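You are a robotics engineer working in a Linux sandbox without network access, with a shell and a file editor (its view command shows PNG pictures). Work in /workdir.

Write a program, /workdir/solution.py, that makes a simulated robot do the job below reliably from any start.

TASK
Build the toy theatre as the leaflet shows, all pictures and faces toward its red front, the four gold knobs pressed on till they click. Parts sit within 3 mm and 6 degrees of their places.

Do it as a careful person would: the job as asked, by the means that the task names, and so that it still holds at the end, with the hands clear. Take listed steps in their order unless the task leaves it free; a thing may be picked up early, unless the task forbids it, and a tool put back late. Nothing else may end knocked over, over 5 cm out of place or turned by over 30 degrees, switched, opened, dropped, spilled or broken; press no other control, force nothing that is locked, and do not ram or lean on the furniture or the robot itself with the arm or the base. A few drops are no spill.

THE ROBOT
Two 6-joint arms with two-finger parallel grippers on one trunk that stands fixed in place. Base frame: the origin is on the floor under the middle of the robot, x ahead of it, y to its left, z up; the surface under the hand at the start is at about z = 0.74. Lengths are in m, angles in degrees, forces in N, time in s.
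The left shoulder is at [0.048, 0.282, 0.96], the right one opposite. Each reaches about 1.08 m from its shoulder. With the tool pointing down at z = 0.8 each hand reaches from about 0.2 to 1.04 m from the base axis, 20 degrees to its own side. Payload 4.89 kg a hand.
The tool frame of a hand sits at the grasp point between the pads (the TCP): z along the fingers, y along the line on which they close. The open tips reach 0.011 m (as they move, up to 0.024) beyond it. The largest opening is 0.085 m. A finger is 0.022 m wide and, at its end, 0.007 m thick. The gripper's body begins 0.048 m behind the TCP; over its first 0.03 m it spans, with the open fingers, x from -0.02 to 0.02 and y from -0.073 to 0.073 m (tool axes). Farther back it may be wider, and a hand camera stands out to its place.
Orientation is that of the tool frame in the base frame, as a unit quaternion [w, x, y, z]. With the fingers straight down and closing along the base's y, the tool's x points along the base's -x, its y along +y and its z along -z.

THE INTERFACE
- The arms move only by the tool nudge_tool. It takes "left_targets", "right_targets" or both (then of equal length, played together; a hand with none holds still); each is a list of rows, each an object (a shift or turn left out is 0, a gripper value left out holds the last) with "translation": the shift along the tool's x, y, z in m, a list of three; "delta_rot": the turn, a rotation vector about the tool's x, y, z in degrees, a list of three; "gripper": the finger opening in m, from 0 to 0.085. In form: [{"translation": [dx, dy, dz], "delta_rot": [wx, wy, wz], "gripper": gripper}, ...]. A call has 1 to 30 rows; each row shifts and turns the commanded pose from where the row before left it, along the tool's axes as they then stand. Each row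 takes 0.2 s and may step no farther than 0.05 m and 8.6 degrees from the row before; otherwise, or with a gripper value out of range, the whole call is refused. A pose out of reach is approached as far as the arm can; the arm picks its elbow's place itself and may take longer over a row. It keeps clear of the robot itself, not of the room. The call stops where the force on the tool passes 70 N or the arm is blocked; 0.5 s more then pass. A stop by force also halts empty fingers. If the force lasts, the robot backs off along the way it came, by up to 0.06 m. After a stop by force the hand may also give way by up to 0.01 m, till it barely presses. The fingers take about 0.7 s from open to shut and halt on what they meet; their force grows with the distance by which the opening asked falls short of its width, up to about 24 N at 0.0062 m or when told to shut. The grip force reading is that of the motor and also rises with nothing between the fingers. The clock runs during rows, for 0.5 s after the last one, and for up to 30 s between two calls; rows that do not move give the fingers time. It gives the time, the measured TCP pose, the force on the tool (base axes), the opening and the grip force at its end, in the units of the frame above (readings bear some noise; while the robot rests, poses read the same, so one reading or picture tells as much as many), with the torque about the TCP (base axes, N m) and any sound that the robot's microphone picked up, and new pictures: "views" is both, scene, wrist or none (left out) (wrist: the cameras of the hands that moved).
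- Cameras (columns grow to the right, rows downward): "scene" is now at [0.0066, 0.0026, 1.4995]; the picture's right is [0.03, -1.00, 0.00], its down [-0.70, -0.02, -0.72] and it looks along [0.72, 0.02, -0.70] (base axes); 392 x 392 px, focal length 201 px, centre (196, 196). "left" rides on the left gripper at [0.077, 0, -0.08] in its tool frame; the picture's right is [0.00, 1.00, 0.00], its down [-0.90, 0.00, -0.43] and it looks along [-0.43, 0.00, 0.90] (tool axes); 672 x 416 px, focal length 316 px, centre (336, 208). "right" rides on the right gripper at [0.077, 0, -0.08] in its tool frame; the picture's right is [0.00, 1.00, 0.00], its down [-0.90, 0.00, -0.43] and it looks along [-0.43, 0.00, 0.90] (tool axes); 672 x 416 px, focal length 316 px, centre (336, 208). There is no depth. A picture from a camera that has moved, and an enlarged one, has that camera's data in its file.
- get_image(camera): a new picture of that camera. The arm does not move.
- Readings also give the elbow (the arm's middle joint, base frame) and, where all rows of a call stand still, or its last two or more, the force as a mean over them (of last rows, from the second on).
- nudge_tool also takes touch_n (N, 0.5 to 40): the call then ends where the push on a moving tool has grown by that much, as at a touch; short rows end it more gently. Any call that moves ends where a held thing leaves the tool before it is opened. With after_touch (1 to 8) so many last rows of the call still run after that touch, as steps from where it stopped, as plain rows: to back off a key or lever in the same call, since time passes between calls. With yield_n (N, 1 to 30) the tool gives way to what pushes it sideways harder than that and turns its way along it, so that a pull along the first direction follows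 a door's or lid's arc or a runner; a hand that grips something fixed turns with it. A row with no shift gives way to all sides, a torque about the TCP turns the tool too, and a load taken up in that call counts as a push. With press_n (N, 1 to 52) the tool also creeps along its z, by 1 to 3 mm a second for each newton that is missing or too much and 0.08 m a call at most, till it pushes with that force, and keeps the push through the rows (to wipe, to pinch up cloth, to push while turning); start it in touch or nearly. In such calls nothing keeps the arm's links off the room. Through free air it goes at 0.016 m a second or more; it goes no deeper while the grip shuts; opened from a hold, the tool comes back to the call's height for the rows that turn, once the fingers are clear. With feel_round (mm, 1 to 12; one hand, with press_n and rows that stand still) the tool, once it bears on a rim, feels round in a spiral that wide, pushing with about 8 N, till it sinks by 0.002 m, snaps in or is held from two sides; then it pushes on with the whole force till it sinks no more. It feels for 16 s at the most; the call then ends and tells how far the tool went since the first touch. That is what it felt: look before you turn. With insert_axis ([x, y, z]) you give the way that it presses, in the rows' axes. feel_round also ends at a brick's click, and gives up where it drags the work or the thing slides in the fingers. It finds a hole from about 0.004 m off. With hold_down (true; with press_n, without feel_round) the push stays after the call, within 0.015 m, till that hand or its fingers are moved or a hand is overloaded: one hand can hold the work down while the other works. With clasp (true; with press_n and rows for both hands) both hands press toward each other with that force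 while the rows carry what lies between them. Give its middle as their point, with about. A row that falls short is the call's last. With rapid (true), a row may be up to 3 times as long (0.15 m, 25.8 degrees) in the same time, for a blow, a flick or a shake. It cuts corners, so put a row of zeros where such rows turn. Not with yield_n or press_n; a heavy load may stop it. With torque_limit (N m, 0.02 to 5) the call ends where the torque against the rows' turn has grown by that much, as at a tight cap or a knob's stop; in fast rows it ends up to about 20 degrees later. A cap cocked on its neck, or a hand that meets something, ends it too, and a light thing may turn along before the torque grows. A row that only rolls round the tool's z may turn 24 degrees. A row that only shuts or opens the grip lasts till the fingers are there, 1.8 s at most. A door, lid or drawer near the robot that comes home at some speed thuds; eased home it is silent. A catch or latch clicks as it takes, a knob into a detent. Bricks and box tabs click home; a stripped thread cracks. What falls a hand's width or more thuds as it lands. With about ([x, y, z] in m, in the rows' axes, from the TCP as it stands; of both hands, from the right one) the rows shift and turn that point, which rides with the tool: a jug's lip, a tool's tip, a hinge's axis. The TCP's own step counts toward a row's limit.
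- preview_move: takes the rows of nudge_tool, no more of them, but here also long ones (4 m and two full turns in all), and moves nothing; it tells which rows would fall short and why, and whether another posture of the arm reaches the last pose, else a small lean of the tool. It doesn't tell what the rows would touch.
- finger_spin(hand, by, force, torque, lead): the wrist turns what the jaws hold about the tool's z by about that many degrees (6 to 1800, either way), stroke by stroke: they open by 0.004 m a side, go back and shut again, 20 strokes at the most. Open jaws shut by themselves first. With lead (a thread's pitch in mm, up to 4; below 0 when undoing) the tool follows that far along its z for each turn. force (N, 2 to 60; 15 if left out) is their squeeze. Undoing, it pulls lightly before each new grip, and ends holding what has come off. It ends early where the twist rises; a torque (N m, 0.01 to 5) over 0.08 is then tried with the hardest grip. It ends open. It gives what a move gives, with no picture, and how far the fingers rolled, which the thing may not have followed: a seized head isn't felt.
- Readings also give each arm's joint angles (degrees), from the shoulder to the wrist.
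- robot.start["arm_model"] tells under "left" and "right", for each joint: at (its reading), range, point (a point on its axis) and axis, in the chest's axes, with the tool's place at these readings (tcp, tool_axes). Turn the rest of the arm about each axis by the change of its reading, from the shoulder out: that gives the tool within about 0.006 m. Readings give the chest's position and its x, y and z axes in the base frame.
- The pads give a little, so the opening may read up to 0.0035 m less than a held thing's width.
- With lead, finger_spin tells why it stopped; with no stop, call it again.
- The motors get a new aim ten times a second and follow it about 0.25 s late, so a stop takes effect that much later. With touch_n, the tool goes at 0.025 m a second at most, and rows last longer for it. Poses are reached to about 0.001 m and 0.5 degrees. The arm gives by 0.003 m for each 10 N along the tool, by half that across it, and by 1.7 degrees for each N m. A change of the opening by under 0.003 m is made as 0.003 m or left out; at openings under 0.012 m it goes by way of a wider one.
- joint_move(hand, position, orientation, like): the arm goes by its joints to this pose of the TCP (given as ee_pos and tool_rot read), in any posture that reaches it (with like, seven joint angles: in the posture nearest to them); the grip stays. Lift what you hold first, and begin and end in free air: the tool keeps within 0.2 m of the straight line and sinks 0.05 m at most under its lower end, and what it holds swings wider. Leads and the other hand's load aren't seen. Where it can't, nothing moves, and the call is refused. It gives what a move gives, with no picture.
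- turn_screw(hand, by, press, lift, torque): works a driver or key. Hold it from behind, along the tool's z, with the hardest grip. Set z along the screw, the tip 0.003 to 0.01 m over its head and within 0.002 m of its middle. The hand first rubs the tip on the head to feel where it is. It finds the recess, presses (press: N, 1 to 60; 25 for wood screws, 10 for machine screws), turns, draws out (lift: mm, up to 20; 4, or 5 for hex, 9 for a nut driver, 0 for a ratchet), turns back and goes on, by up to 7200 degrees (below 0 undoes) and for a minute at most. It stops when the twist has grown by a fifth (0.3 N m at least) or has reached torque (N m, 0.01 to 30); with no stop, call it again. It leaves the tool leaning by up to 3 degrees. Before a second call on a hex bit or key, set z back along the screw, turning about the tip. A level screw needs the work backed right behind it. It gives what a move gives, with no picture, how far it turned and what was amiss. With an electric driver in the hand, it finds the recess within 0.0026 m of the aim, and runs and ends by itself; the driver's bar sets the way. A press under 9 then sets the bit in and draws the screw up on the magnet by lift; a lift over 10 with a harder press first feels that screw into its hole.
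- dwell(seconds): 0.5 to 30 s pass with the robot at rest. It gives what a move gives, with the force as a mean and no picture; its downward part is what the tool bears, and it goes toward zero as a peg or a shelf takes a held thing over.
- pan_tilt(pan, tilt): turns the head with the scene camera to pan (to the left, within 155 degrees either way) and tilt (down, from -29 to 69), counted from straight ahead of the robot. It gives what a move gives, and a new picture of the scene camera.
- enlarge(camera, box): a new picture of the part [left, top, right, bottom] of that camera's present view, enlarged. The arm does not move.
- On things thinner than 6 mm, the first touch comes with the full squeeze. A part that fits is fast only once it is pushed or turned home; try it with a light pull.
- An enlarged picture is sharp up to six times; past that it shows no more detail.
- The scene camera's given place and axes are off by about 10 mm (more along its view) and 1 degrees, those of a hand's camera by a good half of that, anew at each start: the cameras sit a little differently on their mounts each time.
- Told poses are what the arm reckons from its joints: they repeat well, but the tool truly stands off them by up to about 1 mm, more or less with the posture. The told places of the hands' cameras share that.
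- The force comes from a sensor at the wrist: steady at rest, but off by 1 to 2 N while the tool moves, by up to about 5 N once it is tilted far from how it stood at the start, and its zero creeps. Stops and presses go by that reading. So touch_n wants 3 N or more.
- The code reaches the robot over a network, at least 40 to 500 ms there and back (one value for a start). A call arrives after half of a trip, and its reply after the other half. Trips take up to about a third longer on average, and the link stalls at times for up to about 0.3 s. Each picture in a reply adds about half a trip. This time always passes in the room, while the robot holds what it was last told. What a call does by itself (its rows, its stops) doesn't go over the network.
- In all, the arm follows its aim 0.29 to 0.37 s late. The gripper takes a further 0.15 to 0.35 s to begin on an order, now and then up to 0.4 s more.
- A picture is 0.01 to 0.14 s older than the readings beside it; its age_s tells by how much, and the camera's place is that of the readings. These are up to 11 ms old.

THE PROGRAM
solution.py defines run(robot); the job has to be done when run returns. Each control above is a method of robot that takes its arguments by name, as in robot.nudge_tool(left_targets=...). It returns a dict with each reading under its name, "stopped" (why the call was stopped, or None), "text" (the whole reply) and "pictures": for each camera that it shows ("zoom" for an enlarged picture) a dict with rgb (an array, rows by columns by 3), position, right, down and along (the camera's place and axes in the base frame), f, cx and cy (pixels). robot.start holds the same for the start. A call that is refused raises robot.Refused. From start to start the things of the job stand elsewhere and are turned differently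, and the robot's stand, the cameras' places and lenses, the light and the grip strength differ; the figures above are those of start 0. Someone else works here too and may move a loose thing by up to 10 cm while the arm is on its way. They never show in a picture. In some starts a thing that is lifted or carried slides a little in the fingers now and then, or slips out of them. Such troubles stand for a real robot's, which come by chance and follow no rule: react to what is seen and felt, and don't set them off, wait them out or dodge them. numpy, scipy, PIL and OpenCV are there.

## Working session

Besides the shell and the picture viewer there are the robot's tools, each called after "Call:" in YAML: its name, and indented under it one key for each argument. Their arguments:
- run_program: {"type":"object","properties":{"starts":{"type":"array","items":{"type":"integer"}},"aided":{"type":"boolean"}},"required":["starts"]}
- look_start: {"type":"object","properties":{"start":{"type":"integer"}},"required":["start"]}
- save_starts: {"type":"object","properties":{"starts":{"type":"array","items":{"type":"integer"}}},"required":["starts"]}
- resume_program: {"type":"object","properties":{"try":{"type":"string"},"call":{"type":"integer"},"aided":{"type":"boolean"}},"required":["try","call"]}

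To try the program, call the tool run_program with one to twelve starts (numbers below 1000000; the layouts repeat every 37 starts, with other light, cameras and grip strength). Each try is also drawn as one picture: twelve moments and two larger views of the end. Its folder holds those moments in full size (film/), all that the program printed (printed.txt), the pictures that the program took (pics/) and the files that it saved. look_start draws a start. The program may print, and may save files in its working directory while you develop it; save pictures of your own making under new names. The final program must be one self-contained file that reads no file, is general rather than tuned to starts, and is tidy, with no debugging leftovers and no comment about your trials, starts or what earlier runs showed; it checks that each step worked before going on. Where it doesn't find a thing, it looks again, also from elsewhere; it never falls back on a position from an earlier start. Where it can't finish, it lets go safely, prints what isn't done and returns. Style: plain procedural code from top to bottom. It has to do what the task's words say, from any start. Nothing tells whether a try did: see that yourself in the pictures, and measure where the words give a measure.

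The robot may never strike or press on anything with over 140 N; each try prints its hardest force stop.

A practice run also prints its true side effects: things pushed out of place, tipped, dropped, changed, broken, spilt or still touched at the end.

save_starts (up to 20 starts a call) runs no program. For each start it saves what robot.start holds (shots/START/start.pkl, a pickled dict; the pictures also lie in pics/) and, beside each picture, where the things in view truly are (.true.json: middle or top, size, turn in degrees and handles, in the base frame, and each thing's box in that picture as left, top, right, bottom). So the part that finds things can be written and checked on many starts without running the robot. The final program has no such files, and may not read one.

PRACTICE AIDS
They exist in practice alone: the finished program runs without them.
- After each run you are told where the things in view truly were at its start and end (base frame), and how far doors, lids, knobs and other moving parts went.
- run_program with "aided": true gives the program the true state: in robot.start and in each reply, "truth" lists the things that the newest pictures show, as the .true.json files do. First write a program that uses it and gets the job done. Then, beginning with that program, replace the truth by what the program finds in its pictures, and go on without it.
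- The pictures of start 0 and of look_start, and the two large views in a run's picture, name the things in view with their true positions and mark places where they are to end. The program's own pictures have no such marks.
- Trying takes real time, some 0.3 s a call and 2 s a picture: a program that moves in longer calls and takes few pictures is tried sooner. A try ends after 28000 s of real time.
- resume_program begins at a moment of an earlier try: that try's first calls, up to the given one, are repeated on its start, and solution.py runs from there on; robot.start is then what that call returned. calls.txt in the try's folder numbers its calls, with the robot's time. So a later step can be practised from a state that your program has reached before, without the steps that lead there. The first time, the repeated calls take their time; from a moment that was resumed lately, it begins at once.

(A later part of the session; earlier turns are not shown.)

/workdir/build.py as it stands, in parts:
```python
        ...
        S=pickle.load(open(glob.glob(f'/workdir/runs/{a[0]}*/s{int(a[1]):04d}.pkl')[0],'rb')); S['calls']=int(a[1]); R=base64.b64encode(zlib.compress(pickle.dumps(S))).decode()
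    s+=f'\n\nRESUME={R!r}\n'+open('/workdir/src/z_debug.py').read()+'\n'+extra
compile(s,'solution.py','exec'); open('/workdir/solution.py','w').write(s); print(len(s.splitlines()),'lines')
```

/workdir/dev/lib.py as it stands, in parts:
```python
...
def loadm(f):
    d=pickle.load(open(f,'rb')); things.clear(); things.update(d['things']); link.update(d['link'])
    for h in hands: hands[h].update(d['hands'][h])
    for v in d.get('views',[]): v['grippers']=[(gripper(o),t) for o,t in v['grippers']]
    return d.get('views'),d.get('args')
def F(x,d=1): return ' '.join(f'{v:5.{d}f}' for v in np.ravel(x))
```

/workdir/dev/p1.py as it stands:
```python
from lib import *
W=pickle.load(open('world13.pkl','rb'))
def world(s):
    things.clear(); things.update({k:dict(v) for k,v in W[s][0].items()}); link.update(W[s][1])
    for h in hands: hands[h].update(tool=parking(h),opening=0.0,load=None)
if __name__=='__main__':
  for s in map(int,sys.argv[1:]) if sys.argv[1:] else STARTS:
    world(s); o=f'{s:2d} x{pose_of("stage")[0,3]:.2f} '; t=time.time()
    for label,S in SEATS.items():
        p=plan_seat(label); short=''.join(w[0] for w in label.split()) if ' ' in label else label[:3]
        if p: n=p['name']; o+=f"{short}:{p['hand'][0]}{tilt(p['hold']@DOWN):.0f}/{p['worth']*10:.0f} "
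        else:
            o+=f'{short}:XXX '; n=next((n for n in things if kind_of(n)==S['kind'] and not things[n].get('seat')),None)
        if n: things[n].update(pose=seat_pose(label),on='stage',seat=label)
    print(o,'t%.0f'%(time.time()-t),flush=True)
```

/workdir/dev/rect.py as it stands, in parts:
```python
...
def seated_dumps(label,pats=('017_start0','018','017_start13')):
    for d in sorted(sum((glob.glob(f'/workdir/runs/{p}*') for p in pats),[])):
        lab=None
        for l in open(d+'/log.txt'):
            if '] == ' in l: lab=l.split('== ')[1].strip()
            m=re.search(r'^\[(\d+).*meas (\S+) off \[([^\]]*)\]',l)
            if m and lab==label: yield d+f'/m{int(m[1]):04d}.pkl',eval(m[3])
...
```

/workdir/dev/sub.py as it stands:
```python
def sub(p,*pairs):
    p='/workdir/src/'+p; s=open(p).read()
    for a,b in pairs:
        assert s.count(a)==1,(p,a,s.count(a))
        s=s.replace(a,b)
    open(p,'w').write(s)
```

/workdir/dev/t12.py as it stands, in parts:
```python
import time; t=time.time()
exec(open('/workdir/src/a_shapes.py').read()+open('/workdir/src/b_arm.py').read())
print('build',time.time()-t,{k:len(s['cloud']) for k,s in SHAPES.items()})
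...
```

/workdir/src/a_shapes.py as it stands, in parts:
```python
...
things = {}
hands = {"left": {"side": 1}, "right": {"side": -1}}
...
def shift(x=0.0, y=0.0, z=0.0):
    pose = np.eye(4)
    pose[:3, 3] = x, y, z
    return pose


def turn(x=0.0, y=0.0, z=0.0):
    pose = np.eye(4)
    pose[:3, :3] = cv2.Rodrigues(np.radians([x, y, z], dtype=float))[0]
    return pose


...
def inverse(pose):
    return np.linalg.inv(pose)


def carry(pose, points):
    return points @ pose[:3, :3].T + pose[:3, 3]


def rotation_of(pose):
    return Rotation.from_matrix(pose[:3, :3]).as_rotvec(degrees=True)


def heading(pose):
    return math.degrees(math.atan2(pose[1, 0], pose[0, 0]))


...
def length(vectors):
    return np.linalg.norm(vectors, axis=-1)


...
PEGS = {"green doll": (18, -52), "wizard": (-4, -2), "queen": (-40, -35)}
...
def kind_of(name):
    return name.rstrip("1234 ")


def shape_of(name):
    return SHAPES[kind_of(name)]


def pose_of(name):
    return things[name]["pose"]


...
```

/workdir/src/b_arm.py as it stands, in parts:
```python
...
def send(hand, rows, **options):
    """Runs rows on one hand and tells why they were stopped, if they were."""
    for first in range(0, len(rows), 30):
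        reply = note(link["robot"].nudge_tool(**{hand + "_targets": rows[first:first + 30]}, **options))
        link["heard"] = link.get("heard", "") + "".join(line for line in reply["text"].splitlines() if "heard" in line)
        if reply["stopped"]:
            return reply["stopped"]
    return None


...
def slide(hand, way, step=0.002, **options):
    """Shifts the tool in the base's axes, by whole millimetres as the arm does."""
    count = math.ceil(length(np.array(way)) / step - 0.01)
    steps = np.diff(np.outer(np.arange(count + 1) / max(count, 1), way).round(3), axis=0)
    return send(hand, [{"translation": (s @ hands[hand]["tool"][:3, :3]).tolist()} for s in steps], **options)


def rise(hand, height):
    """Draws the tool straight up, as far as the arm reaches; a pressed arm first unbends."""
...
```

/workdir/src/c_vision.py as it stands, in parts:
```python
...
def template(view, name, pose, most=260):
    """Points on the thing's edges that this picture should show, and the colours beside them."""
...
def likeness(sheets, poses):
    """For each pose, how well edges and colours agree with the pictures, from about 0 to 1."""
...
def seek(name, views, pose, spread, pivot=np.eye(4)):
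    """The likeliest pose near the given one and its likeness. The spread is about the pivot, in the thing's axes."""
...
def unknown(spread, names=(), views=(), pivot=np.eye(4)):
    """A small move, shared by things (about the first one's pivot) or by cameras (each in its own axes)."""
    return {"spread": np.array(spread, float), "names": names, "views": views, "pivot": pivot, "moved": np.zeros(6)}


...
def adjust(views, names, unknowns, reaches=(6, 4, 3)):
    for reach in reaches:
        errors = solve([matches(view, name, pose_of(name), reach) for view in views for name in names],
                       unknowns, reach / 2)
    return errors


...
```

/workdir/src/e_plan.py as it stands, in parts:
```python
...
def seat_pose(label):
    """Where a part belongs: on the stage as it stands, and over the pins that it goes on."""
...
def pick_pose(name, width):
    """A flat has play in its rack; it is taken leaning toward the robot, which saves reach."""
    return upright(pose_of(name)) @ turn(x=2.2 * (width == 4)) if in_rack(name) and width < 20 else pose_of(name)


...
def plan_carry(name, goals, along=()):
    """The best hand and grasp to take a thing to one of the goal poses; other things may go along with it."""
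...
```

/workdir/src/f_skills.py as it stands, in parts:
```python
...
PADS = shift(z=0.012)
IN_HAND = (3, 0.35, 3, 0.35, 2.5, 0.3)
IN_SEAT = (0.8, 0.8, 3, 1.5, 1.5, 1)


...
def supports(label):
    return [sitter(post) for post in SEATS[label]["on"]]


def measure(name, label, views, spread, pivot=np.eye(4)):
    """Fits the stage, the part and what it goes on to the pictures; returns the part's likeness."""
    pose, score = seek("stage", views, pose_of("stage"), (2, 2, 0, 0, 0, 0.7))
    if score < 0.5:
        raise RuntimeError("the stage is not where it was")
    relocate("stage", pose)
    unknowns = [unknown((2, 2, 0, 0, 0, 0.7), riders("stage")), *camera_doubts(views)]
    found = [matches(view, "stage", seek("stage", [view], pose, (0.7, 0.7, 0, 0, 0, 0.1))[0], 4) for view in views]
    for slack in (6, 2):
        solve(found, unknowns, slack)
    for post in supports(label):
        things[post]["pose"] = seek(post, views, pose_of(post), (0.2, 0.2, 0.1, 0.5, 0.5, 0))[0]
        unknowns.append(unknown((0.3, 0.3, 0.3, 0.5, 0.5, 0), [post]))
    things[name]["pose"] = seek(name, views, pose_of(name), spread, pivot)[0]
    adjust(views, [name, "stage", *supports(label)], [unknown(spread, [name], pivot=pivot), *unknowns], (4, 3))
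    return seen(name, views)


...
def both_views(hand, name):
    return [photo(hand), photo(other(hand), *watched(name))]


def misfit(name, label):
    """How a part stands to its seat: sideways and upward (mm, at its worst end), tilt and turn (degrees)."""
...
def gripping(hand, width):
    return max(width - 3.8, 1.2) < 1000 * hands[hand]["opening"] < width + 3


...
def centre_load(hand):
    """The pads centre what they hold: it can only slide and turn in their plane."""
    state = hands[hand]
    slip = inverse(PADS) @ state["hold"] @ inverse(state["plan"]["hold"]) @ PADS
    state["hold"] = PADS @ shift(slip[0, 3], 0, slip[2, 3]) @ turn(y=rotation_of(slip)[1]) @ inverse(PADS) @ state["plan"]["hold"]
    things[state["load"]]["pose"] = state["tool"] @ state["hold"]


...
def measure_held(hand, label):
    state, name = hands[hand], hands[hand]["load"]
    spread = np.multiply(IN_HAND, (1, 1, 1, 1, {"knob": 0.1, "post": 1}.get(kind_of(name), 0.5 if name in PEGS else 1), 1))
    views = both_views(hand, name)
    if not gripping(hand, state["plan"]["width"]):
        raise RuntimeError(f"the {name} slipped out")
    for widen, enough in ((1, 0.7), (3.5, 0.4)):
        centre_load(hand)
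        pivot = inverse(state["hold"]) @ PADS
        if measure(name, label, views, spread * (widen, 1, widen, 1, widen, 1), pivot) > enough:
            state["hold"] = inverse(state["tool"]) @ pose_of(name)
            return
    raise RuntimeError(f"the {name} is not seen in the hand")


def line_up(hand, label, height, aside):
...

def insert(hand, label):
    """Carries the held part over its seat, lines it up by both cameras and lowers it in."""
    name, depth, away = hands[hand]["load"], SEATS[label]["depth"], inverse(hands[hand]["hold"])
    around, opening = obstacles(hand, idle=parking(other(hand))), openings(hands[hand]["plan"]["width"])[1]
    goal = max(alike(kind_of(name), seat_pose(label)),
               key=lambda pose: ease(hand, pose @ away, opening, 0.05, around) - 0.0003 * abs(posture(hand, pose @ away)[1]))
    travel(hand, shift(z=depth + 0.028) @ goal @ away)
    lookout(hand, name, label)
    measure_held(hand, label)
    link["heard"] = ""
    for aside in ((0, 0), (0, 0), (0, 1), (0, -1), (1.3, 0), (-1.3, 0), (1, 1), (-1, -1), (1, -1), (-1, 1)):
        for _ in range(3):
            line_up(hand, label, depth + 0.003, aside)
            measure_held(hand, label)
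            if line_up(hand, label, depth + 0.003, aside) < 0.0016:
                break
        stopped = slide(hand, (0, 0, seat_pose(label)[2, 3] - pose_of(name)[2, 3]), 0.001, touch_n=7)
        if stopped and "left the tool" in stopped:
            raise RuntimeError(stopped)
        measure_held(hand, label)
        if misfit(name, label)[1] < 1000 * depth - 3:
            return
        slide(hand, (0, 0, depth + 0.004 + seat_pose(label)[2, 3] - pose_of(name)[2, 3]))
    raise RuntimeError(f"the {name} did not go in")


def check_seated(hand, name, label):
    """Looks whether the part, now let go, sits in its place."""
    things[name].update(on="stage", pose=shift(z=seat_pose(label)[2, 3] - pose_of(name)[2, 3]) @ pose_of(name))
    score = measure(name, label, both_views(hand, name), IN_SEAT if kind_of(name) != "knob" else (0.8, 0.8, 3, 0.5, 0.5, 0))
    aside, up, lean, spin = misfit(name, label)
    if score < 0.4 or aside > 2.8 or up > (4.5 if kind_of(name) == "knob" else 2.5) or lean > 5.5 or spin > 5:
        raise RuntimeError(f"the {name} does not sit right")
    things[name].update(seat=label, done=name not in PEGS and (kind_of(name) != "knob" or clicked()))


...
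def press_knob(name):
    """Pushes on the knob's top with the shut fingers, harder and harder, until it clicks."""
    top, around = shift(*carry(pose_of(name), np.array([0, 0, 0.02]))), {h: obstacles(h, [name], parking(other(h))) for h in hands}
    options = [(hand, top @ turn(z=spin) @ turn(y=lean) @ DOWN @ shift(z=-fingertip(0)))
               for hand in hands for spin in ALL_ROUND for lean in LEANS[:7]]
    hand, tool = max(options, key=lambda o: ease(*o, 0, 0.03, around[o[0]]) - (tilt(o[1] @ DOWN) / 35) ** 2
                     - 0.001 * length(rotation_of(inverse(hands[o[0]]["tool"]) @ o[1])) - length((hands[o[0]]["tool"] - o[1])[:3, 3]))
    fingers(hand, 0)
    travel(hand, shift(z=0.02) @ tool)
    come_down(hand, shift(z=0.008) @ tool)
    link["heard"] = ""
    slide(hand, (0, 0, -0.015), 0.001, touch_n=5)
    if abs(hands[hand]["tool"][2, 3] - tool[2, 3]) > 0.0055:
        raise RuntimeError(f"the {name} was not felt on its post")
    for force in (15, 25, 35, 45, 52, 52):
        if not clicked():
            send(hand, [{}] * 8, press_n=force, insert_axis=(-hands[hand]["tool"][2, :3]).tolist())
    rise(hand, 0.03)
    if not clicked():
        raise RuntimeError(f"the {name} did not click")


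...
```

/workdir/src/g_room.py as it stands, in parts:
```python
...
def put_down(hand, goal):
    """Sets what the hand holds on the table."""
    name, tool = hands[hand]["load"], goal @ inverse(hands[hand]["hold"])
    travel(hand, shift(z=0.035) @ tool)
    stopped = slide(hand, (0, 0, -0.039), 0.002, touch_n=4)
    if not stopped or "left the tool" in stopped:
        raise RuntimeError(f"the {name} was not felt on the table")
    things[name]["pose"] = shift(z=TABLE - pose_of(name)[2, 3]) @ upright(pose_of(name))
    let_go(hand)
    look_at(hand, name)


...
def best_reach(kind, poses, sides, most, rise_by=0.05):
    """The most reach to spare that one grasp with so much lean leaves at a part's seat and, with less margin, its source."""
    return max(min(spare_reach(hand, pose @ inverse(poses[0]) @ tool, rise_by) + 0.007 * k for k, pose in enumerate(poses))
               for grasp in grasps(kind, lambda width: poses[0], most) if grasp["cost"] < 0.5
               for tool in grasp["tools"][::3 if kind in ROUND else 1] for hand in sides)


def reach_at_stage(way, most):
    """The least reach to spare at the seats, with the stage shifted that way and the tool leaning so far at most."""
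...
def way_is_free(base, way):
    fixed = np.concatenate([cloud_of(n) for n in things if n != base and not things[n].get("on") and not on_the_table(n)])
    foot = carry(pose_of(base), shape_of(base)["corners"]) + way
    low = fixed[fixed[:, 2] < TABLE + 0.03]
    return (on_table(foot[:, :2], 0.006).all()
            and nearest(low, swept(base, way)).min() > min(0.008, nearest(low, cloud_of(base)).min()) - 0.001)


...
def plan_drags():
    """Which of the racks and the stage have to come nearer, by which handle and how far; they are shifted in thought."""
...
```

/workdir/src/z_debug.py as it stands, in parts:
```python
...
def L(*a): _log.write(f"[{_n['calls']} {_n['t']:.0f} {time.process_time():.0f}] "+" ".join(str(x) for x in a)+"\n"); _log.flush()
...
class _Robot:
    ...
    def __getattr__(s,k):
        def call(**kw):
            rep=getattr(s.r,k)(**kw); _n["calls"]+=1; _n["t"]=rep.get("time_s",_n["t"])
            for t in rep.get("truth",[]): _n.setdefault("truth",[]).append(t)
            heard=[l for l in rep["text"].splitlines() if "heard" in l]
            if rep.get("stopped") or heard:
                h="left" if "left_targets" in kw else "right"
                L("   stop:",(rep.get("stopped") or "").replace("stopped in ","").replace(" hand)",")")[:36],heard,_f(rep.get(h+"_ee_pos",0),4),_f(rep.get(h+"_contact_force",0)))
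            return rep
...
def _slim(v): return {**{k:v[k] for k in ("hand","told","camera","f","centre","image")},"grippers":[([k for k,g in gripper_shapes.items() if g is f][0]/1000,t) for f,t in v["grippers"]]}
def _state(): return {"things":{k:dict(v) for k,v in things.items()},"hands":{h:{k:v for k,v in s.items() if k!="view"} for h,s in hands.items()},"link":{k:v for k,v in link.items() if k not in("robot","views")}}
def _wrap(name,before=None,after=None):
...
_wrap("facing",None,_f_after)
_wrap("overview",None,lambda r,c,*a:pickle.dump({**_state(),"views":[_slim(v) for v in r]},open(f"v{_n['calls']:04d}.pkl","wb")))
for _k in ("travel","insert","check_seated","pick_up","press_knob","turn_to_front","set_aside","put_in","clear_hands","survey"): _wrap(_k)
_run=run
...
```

```bash
cd /workdir/dev; python3 - <<'E'
from sub import sub
sub('f_skills.py',
('''IN_HAND = (3, 0.35, 3, 0.35, 2.5, 0.3)
IN_SEAT = (0.8, 0.8, 3, 1.5, 1.5, 1)
''','''IN_HAND = [(slid, 0.3, slid, 0.3, turned, 0.3) for slid, turned in ((0.6, 0.5), (3, 2.5), (9, 9))]
IN_SEAT = (0.8, 0.8, 3, 1.5, 1.5, 1)
ASIDE = ((0, 0), (0, 0), (1.3, 0), (-1.3, 0), (0, 1.3), (0, -1.3), (2, 1), (-2, -1), (-1, 2), (1, -2))
'''),
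('''def measure(name, label, views, spread, pivot=np.eye(4)):
    """Fits the stage, the part and what it goes on to the pictures; returns the part's likeness."""
    pose, score = seek("stage", views, pose_of("stage"), (2, 2, 0, 0, 0, 0.7))
''','''def measure(name, label, views, spreads, pivot=np.eye(4)):
    """Fits the stage, the part and what it goes on to the pictures; returns the part's likeness.

    The part is looked for within each of the spreads; a wider one has to fit clearly better to be believed.
    """
    pose, score = seek("stage", views, pose_of("stage"), (2.5, 2.5, 0, 0, 0, 0.8))
'''),
('''    things[name]["pose"] = seek(name, views, pose_of(name), spread, pivot)[0]
    adjust(views, [name, "stage", *supports(label)], [unknown(spread, [name], pivot=pivot), *unknowns], (4, 3))
''','''    fits = [seek(name, views, pose_of(name), spread, pivot) for spread in spreads]
    sizes = np.array([sum(template(view, name, pose, 60)["size"] for view in views) + 1 for pose, _ in fits])
    best = np.argmax([score for _, score in fits] * np.minimum(sizes / sizes[0] + 0.1, 1) - 0.05 * np.arange(len(fits)))
    things[name]["pose"] = fits[best][0]
    adjust(views, [name, "stage", *supports(label)], [unknown(spreads[min(best, 1)], [name], pivot=pivot), *unknowns], (4, 3))
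'''),
('''    state["hold"] = PADS @ shift(slip[0, 3], 0, slip[2, 3]) @ turn(y=rotation_of(slip)[1]) @ inverse(PADS) @ state["plan"]["hold"]
    things[state["load"]]["pose"] = state["tool"] @ state["hold"]
''','''    slip = shift(slip[0, 3], 0, slip[2, 3]) @ turn(y=rotation_of(slip)[1])
    state["hold"] = state["rest"] = PADS @ slip @ inverse(PADS) @ state["plan"]["hold"]
    things[state["load"]]["pose"] = state["tool"] @ state["hold"]
'''),
('''    spread = np.multiply(IN_HAND, (1, 1, 1, 1, {"knob": 0.1, "post": 1}.get(kind_of(name), 0.5 if name in PEGS else 1), 1))
    views = both_views(hand, name)
    if not gripping(hand, state["plan"]["width"]):
        raise RuntimeError(f"the {name} slipped out")
    for widen, enough in ((1, 0.7), (3.5, 0.4)):
        centre_load(hand)
        pivot = inverse(state["hold"]) @ PADS
        if measure(name, label, views, spread * (widen, 1, widen, 1, widen, 1), pivot) > enough:
            state["hold"] = inverse(state["tool"]) @ pose_of(name)
            return
    raise RuntimeError(f"the {name} is not seen in the hand")
''','''    if not gripping(hand, state["plan"]["width"]):
        raise RuntimeError(f"the {name} slipped out")
    spreads = np.multiply(IN_HAND, (1, 1, 1, 1, 0.2 if kind_of(name) == "knob" else 0.5 if name in PEGS else 1, 1))
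    things[name]["pose"] = state["tool"] @ state["rest"]
    if measure(name, label, both_views(hand, name), spreads, inverse(state["rest"]) @ PADS) < 0.4:
        raise RuntimeError(f"the {name} is not seen in the hand")
    hold = state["hold"] = inverse(state["tool"]) @ pose_of(name)
    if length(carry(hold, shape_of(name)["corners"]) - carry(state["rest"], shape_of(name)["corners"])).max() > 0.002:
        centre_load(hand)
        state["hold"] = hold
'''),
('''    for aside in ((0, 0), (0, 0), (0, 1), (0, -1), (1.3, 0), (-1.3, 0), (1, 1), (-1, -1), (1, -1), (-1, 1)):
''','''    for aside in ASIDE:
'''),
('''        stopped = slide(hand, (0, 0, seat_pose(label)[2, 3] - pose_of(name)[2, 3]), 0.001, touch_n=7)
        if stopped and "left the tool" in stopped:
            raise RuntimeError(stopped)
        measure_held(hand, label)
        if misfit(name, label)[1] < 1000 * depth - 3:
            return
        slide(hand, (0, 0, depth + 0.004 + seat_pose(label)[2, 3] - pose_of(name)[2, 3]))
''','''        slide(hand, (0, 0, -height_over(name, label)), 0.001, touch_n=7)
        if height_over(name, label) > depth - 0.003 and kind_of(name) != "post":
            push_down(hand, 8, feel_round=3)
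        felt = height_over(name, label)
        measure_held(hand, label)
        if max(felt, misfit(name, label)[1] / 1000) < depth - 0.0035:
            return
        rise(hand, depth + 0.005 - height_over(name, label))
'''),
('''def insert(hand, label):''','''def height_over(name, label):
    return pose_of(name)[2, 3] - seat_pose(label)[2, 3]


def push_down(hand, force, **options):
    send(hand, [{}] * 8, press_n=force, insert_axis=(-hands[hand]["tool"][2, :3]).tolist(), **options)


def insert(hand, label):'''),
('''pose=shift(z=seat_pose(label)[2, 3] - pose_of(name)[2, 3]) @ pose_of(name))
    score = measure(name, label, both_views(hand, name), IN_SEAT if kind_of(name) != "knob" else (0.8, 0.8, 3, 0.5, 0.5, 0))
''','''pose=shift(z=-height_over(name, label)) @ pose_of(name))
    spread = np.multiply(IN_SEAT, (1, 1, 1, 0.3, 0.3, 0) if kind_of(name) == "knob" else 1)
    score = measure(name, label, both_views(hand, name), [spread * (1, 1, 0.3, 1, 1, 1), spread * 2])
'''),
('''up > (4.5 if kind_of(name) == "knob" else 2.5) or''','''up > 3.5 or'''),
('''            send(hand, [{}] * 8, press_n=force, insert_axis=(-hands[hand]["tool"][2, :3]).tolist())
''','''            push_down(hand, force)
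'''))
sub('b_arm.py',('''        if reply["stopped"]:
            return reply["stopped"]
''','''        if "left the tool" in (reply["stopped"] or ""):
            raise RuntimeError(f"the {hands[hand]['load']} slipped out")
        if reply["stopped"]:
            return reply["stopped"]
'''))
sub('g_room.py',('''    stopped = slide(hand, (0, 0, -0.039), 0.002, touch_n=4)
    if not stopped or "left the tool" in stopped:
''','''    if not slide(hand, (0, 0, -0.039), 0.002, touch_n=4):
'''))
sub('z_debug.py',('''            for t in rep.get("truth",[]): _n.setdefault("truth",[]).append(t)
''','''            if "truth" in rep and rep.get("pictures"): _n["truth"]=_n.get("truth",[])[-5:]+[rep["truth"]]
            if "feel_round" in kw: L("   feel",[l.split(":")[-1] for l in rep["text"].splitlines() if "first touch" in l],(rep.get("stopped") or "").split(":")[1:2]); return rep
'''),
('''.replace(" hand)",")")[:36]''','''.replace(" hand)",")")[:44]'''),
('''"views":[_slim(v) for v in r]}''','''"views":[_slim(v) for v in r],"truth":_n.get("truth")}'''),
('''"clear_hands","survey")''','''"clear_hands","survey","send")'''))
E
cat > rem.py <<'E'
"""re-measure dumps offline with the present code: rem.py RUN label"""
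from rect import *
for f,o in seated_dumps(sys.argv[2],sys.argv[1].split(',')):
    V,A=loadm(f); name,label,sp,piv=A; P=pose_of(name)
    held=any(s['load']==name for s in hands.values())
    if np.ndim(sp)==1:
        if held and sp[0]>4: continue
        sp=np.multiply(IN_HAND,(1,1,1,1,.2 if kind_of(name)=='knob' else .5 if name in PEGS else 1,1)) if held else [np.multiply(sp,(1,1,.3,1,1,1)),np.multiply(sp,2)]
    t=time.time(); r=measure(name,label,V,sp,piv); off=inverse(seat_pose(label))@pose_of(name); d=inverse(P)@pose_of(name)
    print(f[14:-4],'H' if held else ' ','was',F(o),'now %.2f'%r,F(off[:3,3]*1000),'chg',F(d[:3,3]*1000),F(rotation_of(d)),'%.1fs'%(time.time()-t))
E
sed -i 's/"link":{k:v for k,v in link.items() if k not in("robot","views")}}/"link":{k:v for k,v in link.items() if k not in("robot","views")}}/' ../src/z_debug.py
python3 rem.py 018_start1 hill | head -24; python3 rem.py 017_start0 "left curtain" | head -8
```

```text
018_start1/m0083 H was  -2.3  -0.9  42.9 now 0.90  -1.0  -0.3  42.5 chg  -1.0  -0.3   0.5  -0.2   0.3  -0.0 0.5s
018_start1/m0086 H was   0.1   0.6  16.6 now 0.90   0.9   0.5  16.8 chg   1.0  -0.4   0.2  -0.4   0.2  -0.1 0.5s
018_start1/m0090 H was  -3.0   0.8   0.2 now 0.90  -0.3  -0.0   1.0 chg   1.2   0.1   0.4   0.1  -0.5  -0.1 0.5s
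018_start1/m0093 H was  -1.7  -0.3  18.5 now 0.88  -0.6  -0.5  18.6 chg   1.9  -0.4   0.7  -0.4  -0.2  -0.0 0.5s
018_start1/m0098 H was   3.9   0.2   9.1 now 0.89   6.6   0.4   9.6 chg   2.5   0.3   0.4   0.4  -1.3   0.0 0.5s
018_start1/m0101 H was   4.3  -0.0  17.8 now 0.88   6.1  -0.3  18.2 chg   1.7  -0.3   0.5  -0.3   0.1   0.1 0.5s
018_start1/m0106 H was  -2.4   0.5   0.5 now 0.89  -0.1   0.2   1.0 chg   2.6   0.4   0.7   0.5  -0.5  -0.0 0.5s
018_start1/m0109 H was  -2.2  -0.4  18.6 now 0.88  -0.9  -0.6  18.9 chg   1.0  -0.4   0.5  -0.4  -0.1   0.0 0.5s
018_start1/m0113 H was  -1.9   0.9   0.4 now 0.86  -0.1   0.5   1.0 chg   1.4   0.2   0.8   0.4   0.2  -0.1 0.5s
018_start1/m0117   was  -1.5   0.4   0.8 now 0.91   0.3   0.2   0.9 chg   2.2  -0.6   0.9  -0.7  -0.1  -0.2 0.4s
018_start13/m0081 H was   2.3  -0.2  42.2 now 0.81   2.9  -0.2  42.3 chg   0.0  -0.0   0.8  -0.2   0.5   0.2 0.5s
018_start13/m0085 H was  -1.2  -0.5  16.7 now 0.85  -0.4  -0.5  16.8 chg  -0.1  -0.1   0.1  -0.3  -0.1   0.1 0.5s
018_start13/m0089 H was  -1.6   0.2   0.5 now 0.90   0.0  -0.1   0.7 chg   0.9  -0.0   0.2  -0.2  -0.4   0.1 0.5s
018_start13/m0092 H was  -1.0   0.0  17.1 now 0.77  -0.1  -0.2  17.4 chg   1.3  -0.1   0.3  -0.3   0.2   0.1 0.5s
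018_start13/m0097 H was   3.9   0.2   9.1 now 0.87   5.8   0.2   9.1 chg   2.0   0.3   0.6  -0.1  -2.3   0.3 0.5s
018_start13/m0100 H was   4.3  -0.0  17.9 now 0.77   5.6  -0.1  18.2 chg   1.1   0.1  -0.0  -0.1   0.2   0.2 0.5s
018_start13/m0105 H was  -1.9  -0.0   0.5 now 0.90  -0.2  -0.2   0.8 chg   1.5   0.1   0.9  -0.2  -0.4   0.1 0.5s
018_start13/m0108 H was  -1.3  -0.0  18.1 now 0.77  -0.7  -0.2  18.3 chg   1.1  -0.1   0.2  -0.3   0.3   0.1 0.5s
018_start13/m0112 H was  -1.5  -0.4   0.8 now 0.89  -0.3  -0.6   1.2 chg  -0.1   0.0   1.0  -0.2   0.8   0.1 0.5s
018_start13/m0116   was  -1.3  -0.3   0.9 now 0.85  -0.4  -0.6   1.0 chg   2.2   0.3   1.0  -0.0   0.1   0.1 0.5s
017_start0/m0266 H was  -0.6  -1.5  43.8 now 0.85  -0.8  -1.6  38.0 chg  -0.7   0.2  -4.9   0.1  -0.0   0.2 0.6s
017_start0/m0271 H was   0.4  -0.3  16.4 now 0.88   0.2  -0.6  10.7 chg   0.2  -0.2  -6.2  -0.1   0.0   0.0 0.5s
017_start0/m0276 H was  -0.4   0.5   6.0 now 0.90  -0.6   0.1   0.5 chg  -0.2  -0.1  -5.7  -0.1   0.1   0.1 0.5s
017_start0/m0280   was  -0.6   0.3   6.2 now 0.90  -0.5   0.3   0.3 chg  -0.0   0.1   0.3  -0.1   0.0   0.2 0.4s
017_start0/m0311 H was  -0.6  -0.3  40.3 now 0.91  -0.7  -0.5  40.8 chg  -0.5  -0.1  -1.9  -0.1  -0.3   0.1 0.5s
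017_start0/m0314 H was  -0.5  -0.3  16.0 now 0.88  -0.7  -0.4  16.5 chg  -0.3  -0.2  -0.0  -0.1   0.1   0.0 0.6s
017_start0/m0318 H was   0.3  -0.1   0.8 now 0.89   0.2  -0.1   0.8 chg  -0.1  -0.3   0.4  -0.1   0.1   0.1 0.5s
017_start0/m0322   was   0.3  -0.1   2.6 now 0.92   0.4   0.2   0.4 chg   0.3   0.4   0.4   1.9   0.0   0.1 0.4s
```

```bash
cd /workdir/dev; python3 - <<'E'
from sub import sub
sub('b_arm.py',('''f"the {hands[hand]['load']} slipped out")''','''f"the {hand} hand lost what it held")'''))
E
cat p2.py; time python3 p2.py 7
```

```text
from p1 import *
def fake_aside(name,spots):
    for place in spots:
        plan = plan_carry(name, [place @ turn(z=spin) for spin in (ALL_ROUND if kind_of(name) in ROUND else BY_FACES)])
        if "hand" in plan:
            things[name]['pose']=plan['goal']; O.append(f"[aside {name} {plan['hand'][0]}/{plan['worth']*10:.0f} {F(plan['goal'][:2,3],2)}]"); return
    O.append(f'[aside {name} FAILED {len(spots)}]')
def fake_drag(base,handle,way):
    plan = plan_carry(handle, [shift(*way) @ pick_pose(handle, GRIPS[kind_of(handle)][0]["width"])], riders(base))
    O.append(f"[drag {base} {F(way[:2]*1000,0)} {plan.get('hand','X')[0]}/{plan['worth']*10:.0f}]"); relocate(base,shift(*way)@pose_of(base))
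def fake_pick(plan):
    O.append(f"{short}:"+(f"{plan['hand'][0]}{tilt(plan['hold']@DOWN):.0f}/{plan['worth']*10:.0f}"+('E' if plan['width']==40 else '') if 'hand' in plan else 'XXX'))
    things[plan['name']].update(pose=seat_pose(label),on='stage',seat=label); raise StopIteration
import lib
G=make_room.__globals__; G.update(set_aside=fake_aside,drag=fake_drag,pick_up=fake_pick)
for s in map(int,sys.argv[1:]):
    world(s); O=[f'{s:2d} x{pose_of("stage")[0,3]:.2f}']; t=time.time(); make_room(); O.append('t%.0f'%(time.time()-t))
    for label in SEATS:
        short=''.join(w[0] for w in label.split()) if ' ' in label else label[:3]
        try: put_in(label)
        except StopIteration: pass
    print(' '.join(O),'t%.0f'%(time.time()-t),flush=True)
 7 x0.89 [aside gable r/10  0.67 -0.28] [aside back bar r/9  0.77 -0.41] [aside knob 1 l/6  0.67  0.20] [aside knob 4 l/10  0.67  0.31] [aside knob 2 l/6  0.67  0.37] [drag left rack   -41     2 l/10] [drag right rack   -17    37 r/10] [drag stage  -135   -40 l/10] t27 gd:r12/10 [aside wizard r/-1  0.92 -0.41] wiz:r12/10 que:r12/9 hil:l12/7 toa:l12/9 at:l0/10 fir:l0/10 lc:r0/10 rc:XXX bac:l0/8 blp:r0/6 brp:r0/6 flp:r0/7 frp:r24/5 bb:r12/9 gab:r18/9 blk:r0/7 brk:l0/7 flk:r0/7 frk:l0/7 t75
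real	1m15.591s
user	1m15.078s
sys	0m0.364s
```

```bash
cd /workdir/dev; cat > t4.py <<'E'
from p1 import *
world(7); print({n:(F(pose_of(n)[:2,3],3),round(heading(pose_of(n)))) for n in ('stage','left rack','right rack','curtain 1','curtain 2')})
D=plan_drags()
print([(d[0],d[2]) for d in D]); print(reach_at_stage(np.zeros(3),24),reach_at_stage(np.zeros(3),12))
for lab in ('left curtain','right curtain'):
  P=seat_pose(lab); print(lab,P[:2,3])
  for n in ('curtain 1','curtain 2'):
    print(' ',n,[round(best_reach('curtain',[P,pick_pose(n,4)],[h],m),3) for h in hands for m in (12,24,55)],{k:v for k,v in plan_carry(n,[P]).items() if k in('worth','hand')})
for y in np.arange(-.08,.081,.02): print(round(y,2),[(way_is_free('stage',np.array([-x,y,0]))*1,round(reach_at_stage(np.array([-x,y,0]),12),3)) for x in (0,.015,.03,.06)])
E
python3 t4.py 2>&1 | sed 's/np.float64//g; s/np.int64//g'
```

```text
{'stage': ('0.894 0.033', 102), 'left rack': ('0.894 0.304', -93), 'right rack': ('0.903 -0.286', -111), 'curtain 1': ('0.958 -0.253', -111), 'curtain 2': ('0.923 -0.347', -111)}
[('left rack', array([-0.041,  0.002,  0.   ])), ('right rack', array([-0.017,  0.037,  0.   ])), ('stage', array([-0.135, -0.04 ,  0.   ]))]
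0.00031418385313874975 0.00031418385313874975
left curtain [ 0.837 -0.076]
  curtain 1 [-0.148, -0.136, -0.13, 0.037, 0.037, 0.037] {'worth': 0.9382936953384431, 'hand': 'right'}
  curtain 2 [-0.173, -0.156, -0.142, 0.049, 0.049, 0.049] {'worth': 0.9738724212145009, 'hand': 'right'}
right curtain [0.803 0.087]
  curtain 1 [-0.148, -0.136, -0.12, 0.0, 0.0, 0.0] {'worth': -0.9}
  curtain 2 [-0.173, -0.156, -0.134, 0.021, 0.027, 0.027] {'worth': 0.8379387460685934, 'hand': 'right'}
-0.08 [((0), 0.023), ((0), 0.023), ((0), 0.023), ((0), 0.023)]
-0.06 [((0), 0.016), ((0), 0.023), ((0), 0.023), ((0), 0.023)]
-0.04 [((0), 0.016), ((0), 0.016), ((0), 0.023), ((0), 0.023)]
-0.02 [((0), 0.011), ((0), 0.016), ((0), 0.016), ((0), 0.023)]
0.0 [((1), 0.0), ((0), 0.012), ((0), 0.016), ((0), 0.023)]
0.02 [((1), -0.011), ((0), 0.001), ((0), 0.013), ((0), 0.016)]
0.04 [((1), -0.015), ((0), -0.011), ((0), 0.001), ((0), 0.016)]
0.06 [((0), -0.015), ((0), -0.015), ((0), -0.011), ((0), 0.012)]
0.08 [((0), -0.022), ((0), -0.015), ((0), -0.015), ((0), -0.001)]
```

```bash
cd /workdir; ls; ls src dev runs | head -120; wc -l src/*.py; cat build.py
```

```text
build.py
dev
pics
runs
shots
solution.py
src
start0
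dev:
base.py
cal0.pkl
cal0.py
cal13.pkl
common7.py
e1.py
e10.py
e2.py
e3.py
e4.py
e5.py
e6.py
e7.py
e8.py
e9.py
f1.py
f2.py
f3.py
f4.py
f5.py
h1.py
lay.py
lg.py
lib.py
mont.py
o1.py
p1.py
p2.py
p3.py
pm.py
r1.py
r2.py
r3.py
rect.py
rem.py
seated.py
sub.py
t1.py
t10.py
t11.py
t12.py
t13.py
t2.py
t3.py
t4.py
t5.py
t6.py
t7.py
t8.py
t9.py
v1.py
v10.py
v11.py
v2.py
v3.py
v4.py
v5.py
v6.py
v7.py
v8.py
v9.py
vis0.py
w1.py
world13.pkl
x_feel.py

runs:
002_start1
003_start0
004_start0
005_start0
006_start0
007_start1
008_start1
009_start1
010_start0
011_start0
012_start12
012_start16
012_start2
012_start6
013_start0
013_start1
013_start12
013_start13
013_start14
013_start16
013_start18
013_start2
013_start3
013_start6
013_start7
013_start9
014_start0
014_start1
014_start13
014_start9
015_start13
016_start0
016_start12
016_start13
016_start16
016_start2
016_start9
017_start0
017_start13
018_start0
018_start1
018_start13

src:
a_shapes.py
b_arm.py
c_vision.py
d_survey.py
e_plan.py
f_skills.py
g_room.py
y_main.py
  225 src/a_shapes.py
  296 src/b_arm.py
  399 src/c_vision.py
  121 src/d_survey.py
  149 src/e_plan.py
  325 src/f_skills.py
  188 src/g_room.py
   64 src/y_main.py
   80 src/z_debug.py
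 1847 total
"""build.py [final | RUN CALL] [--extra file]"""
import sys,glob,pickle,zlib,base64
a=sys.argv[1:]; extra=''
if '--extra' in a: i=a.index('--extra'); extra=open(a[i+1]).read(); a=a[:i]
parts=[open(f).read().strip('\n') for f in sorted(glob.glob('/workdir/src/[a-y]_*.py'))]
s='\n\n\n'.join(parts)+'\n'
if a!=['final']:
    R=''
    if a:
        S=pickle.load(open(glob.glob(f'/workdir/runs/{a[0]}*/s{int(a[1]):04d}.pkl')[0],'rb')); S['calls']=int(a[1]); R=base64.b64encode(zlib.compress(pickle.dumps(S))).decode()
    s+=f'\n\nRESUME={R!r}\n'+open('/workdir/src/z_debug.py').read()+'\n'+extra
compile(s,'solution.py','exec'); open('/workdir/solution.py','w').write(s); print(len(s.splitlines()),'lines')
```

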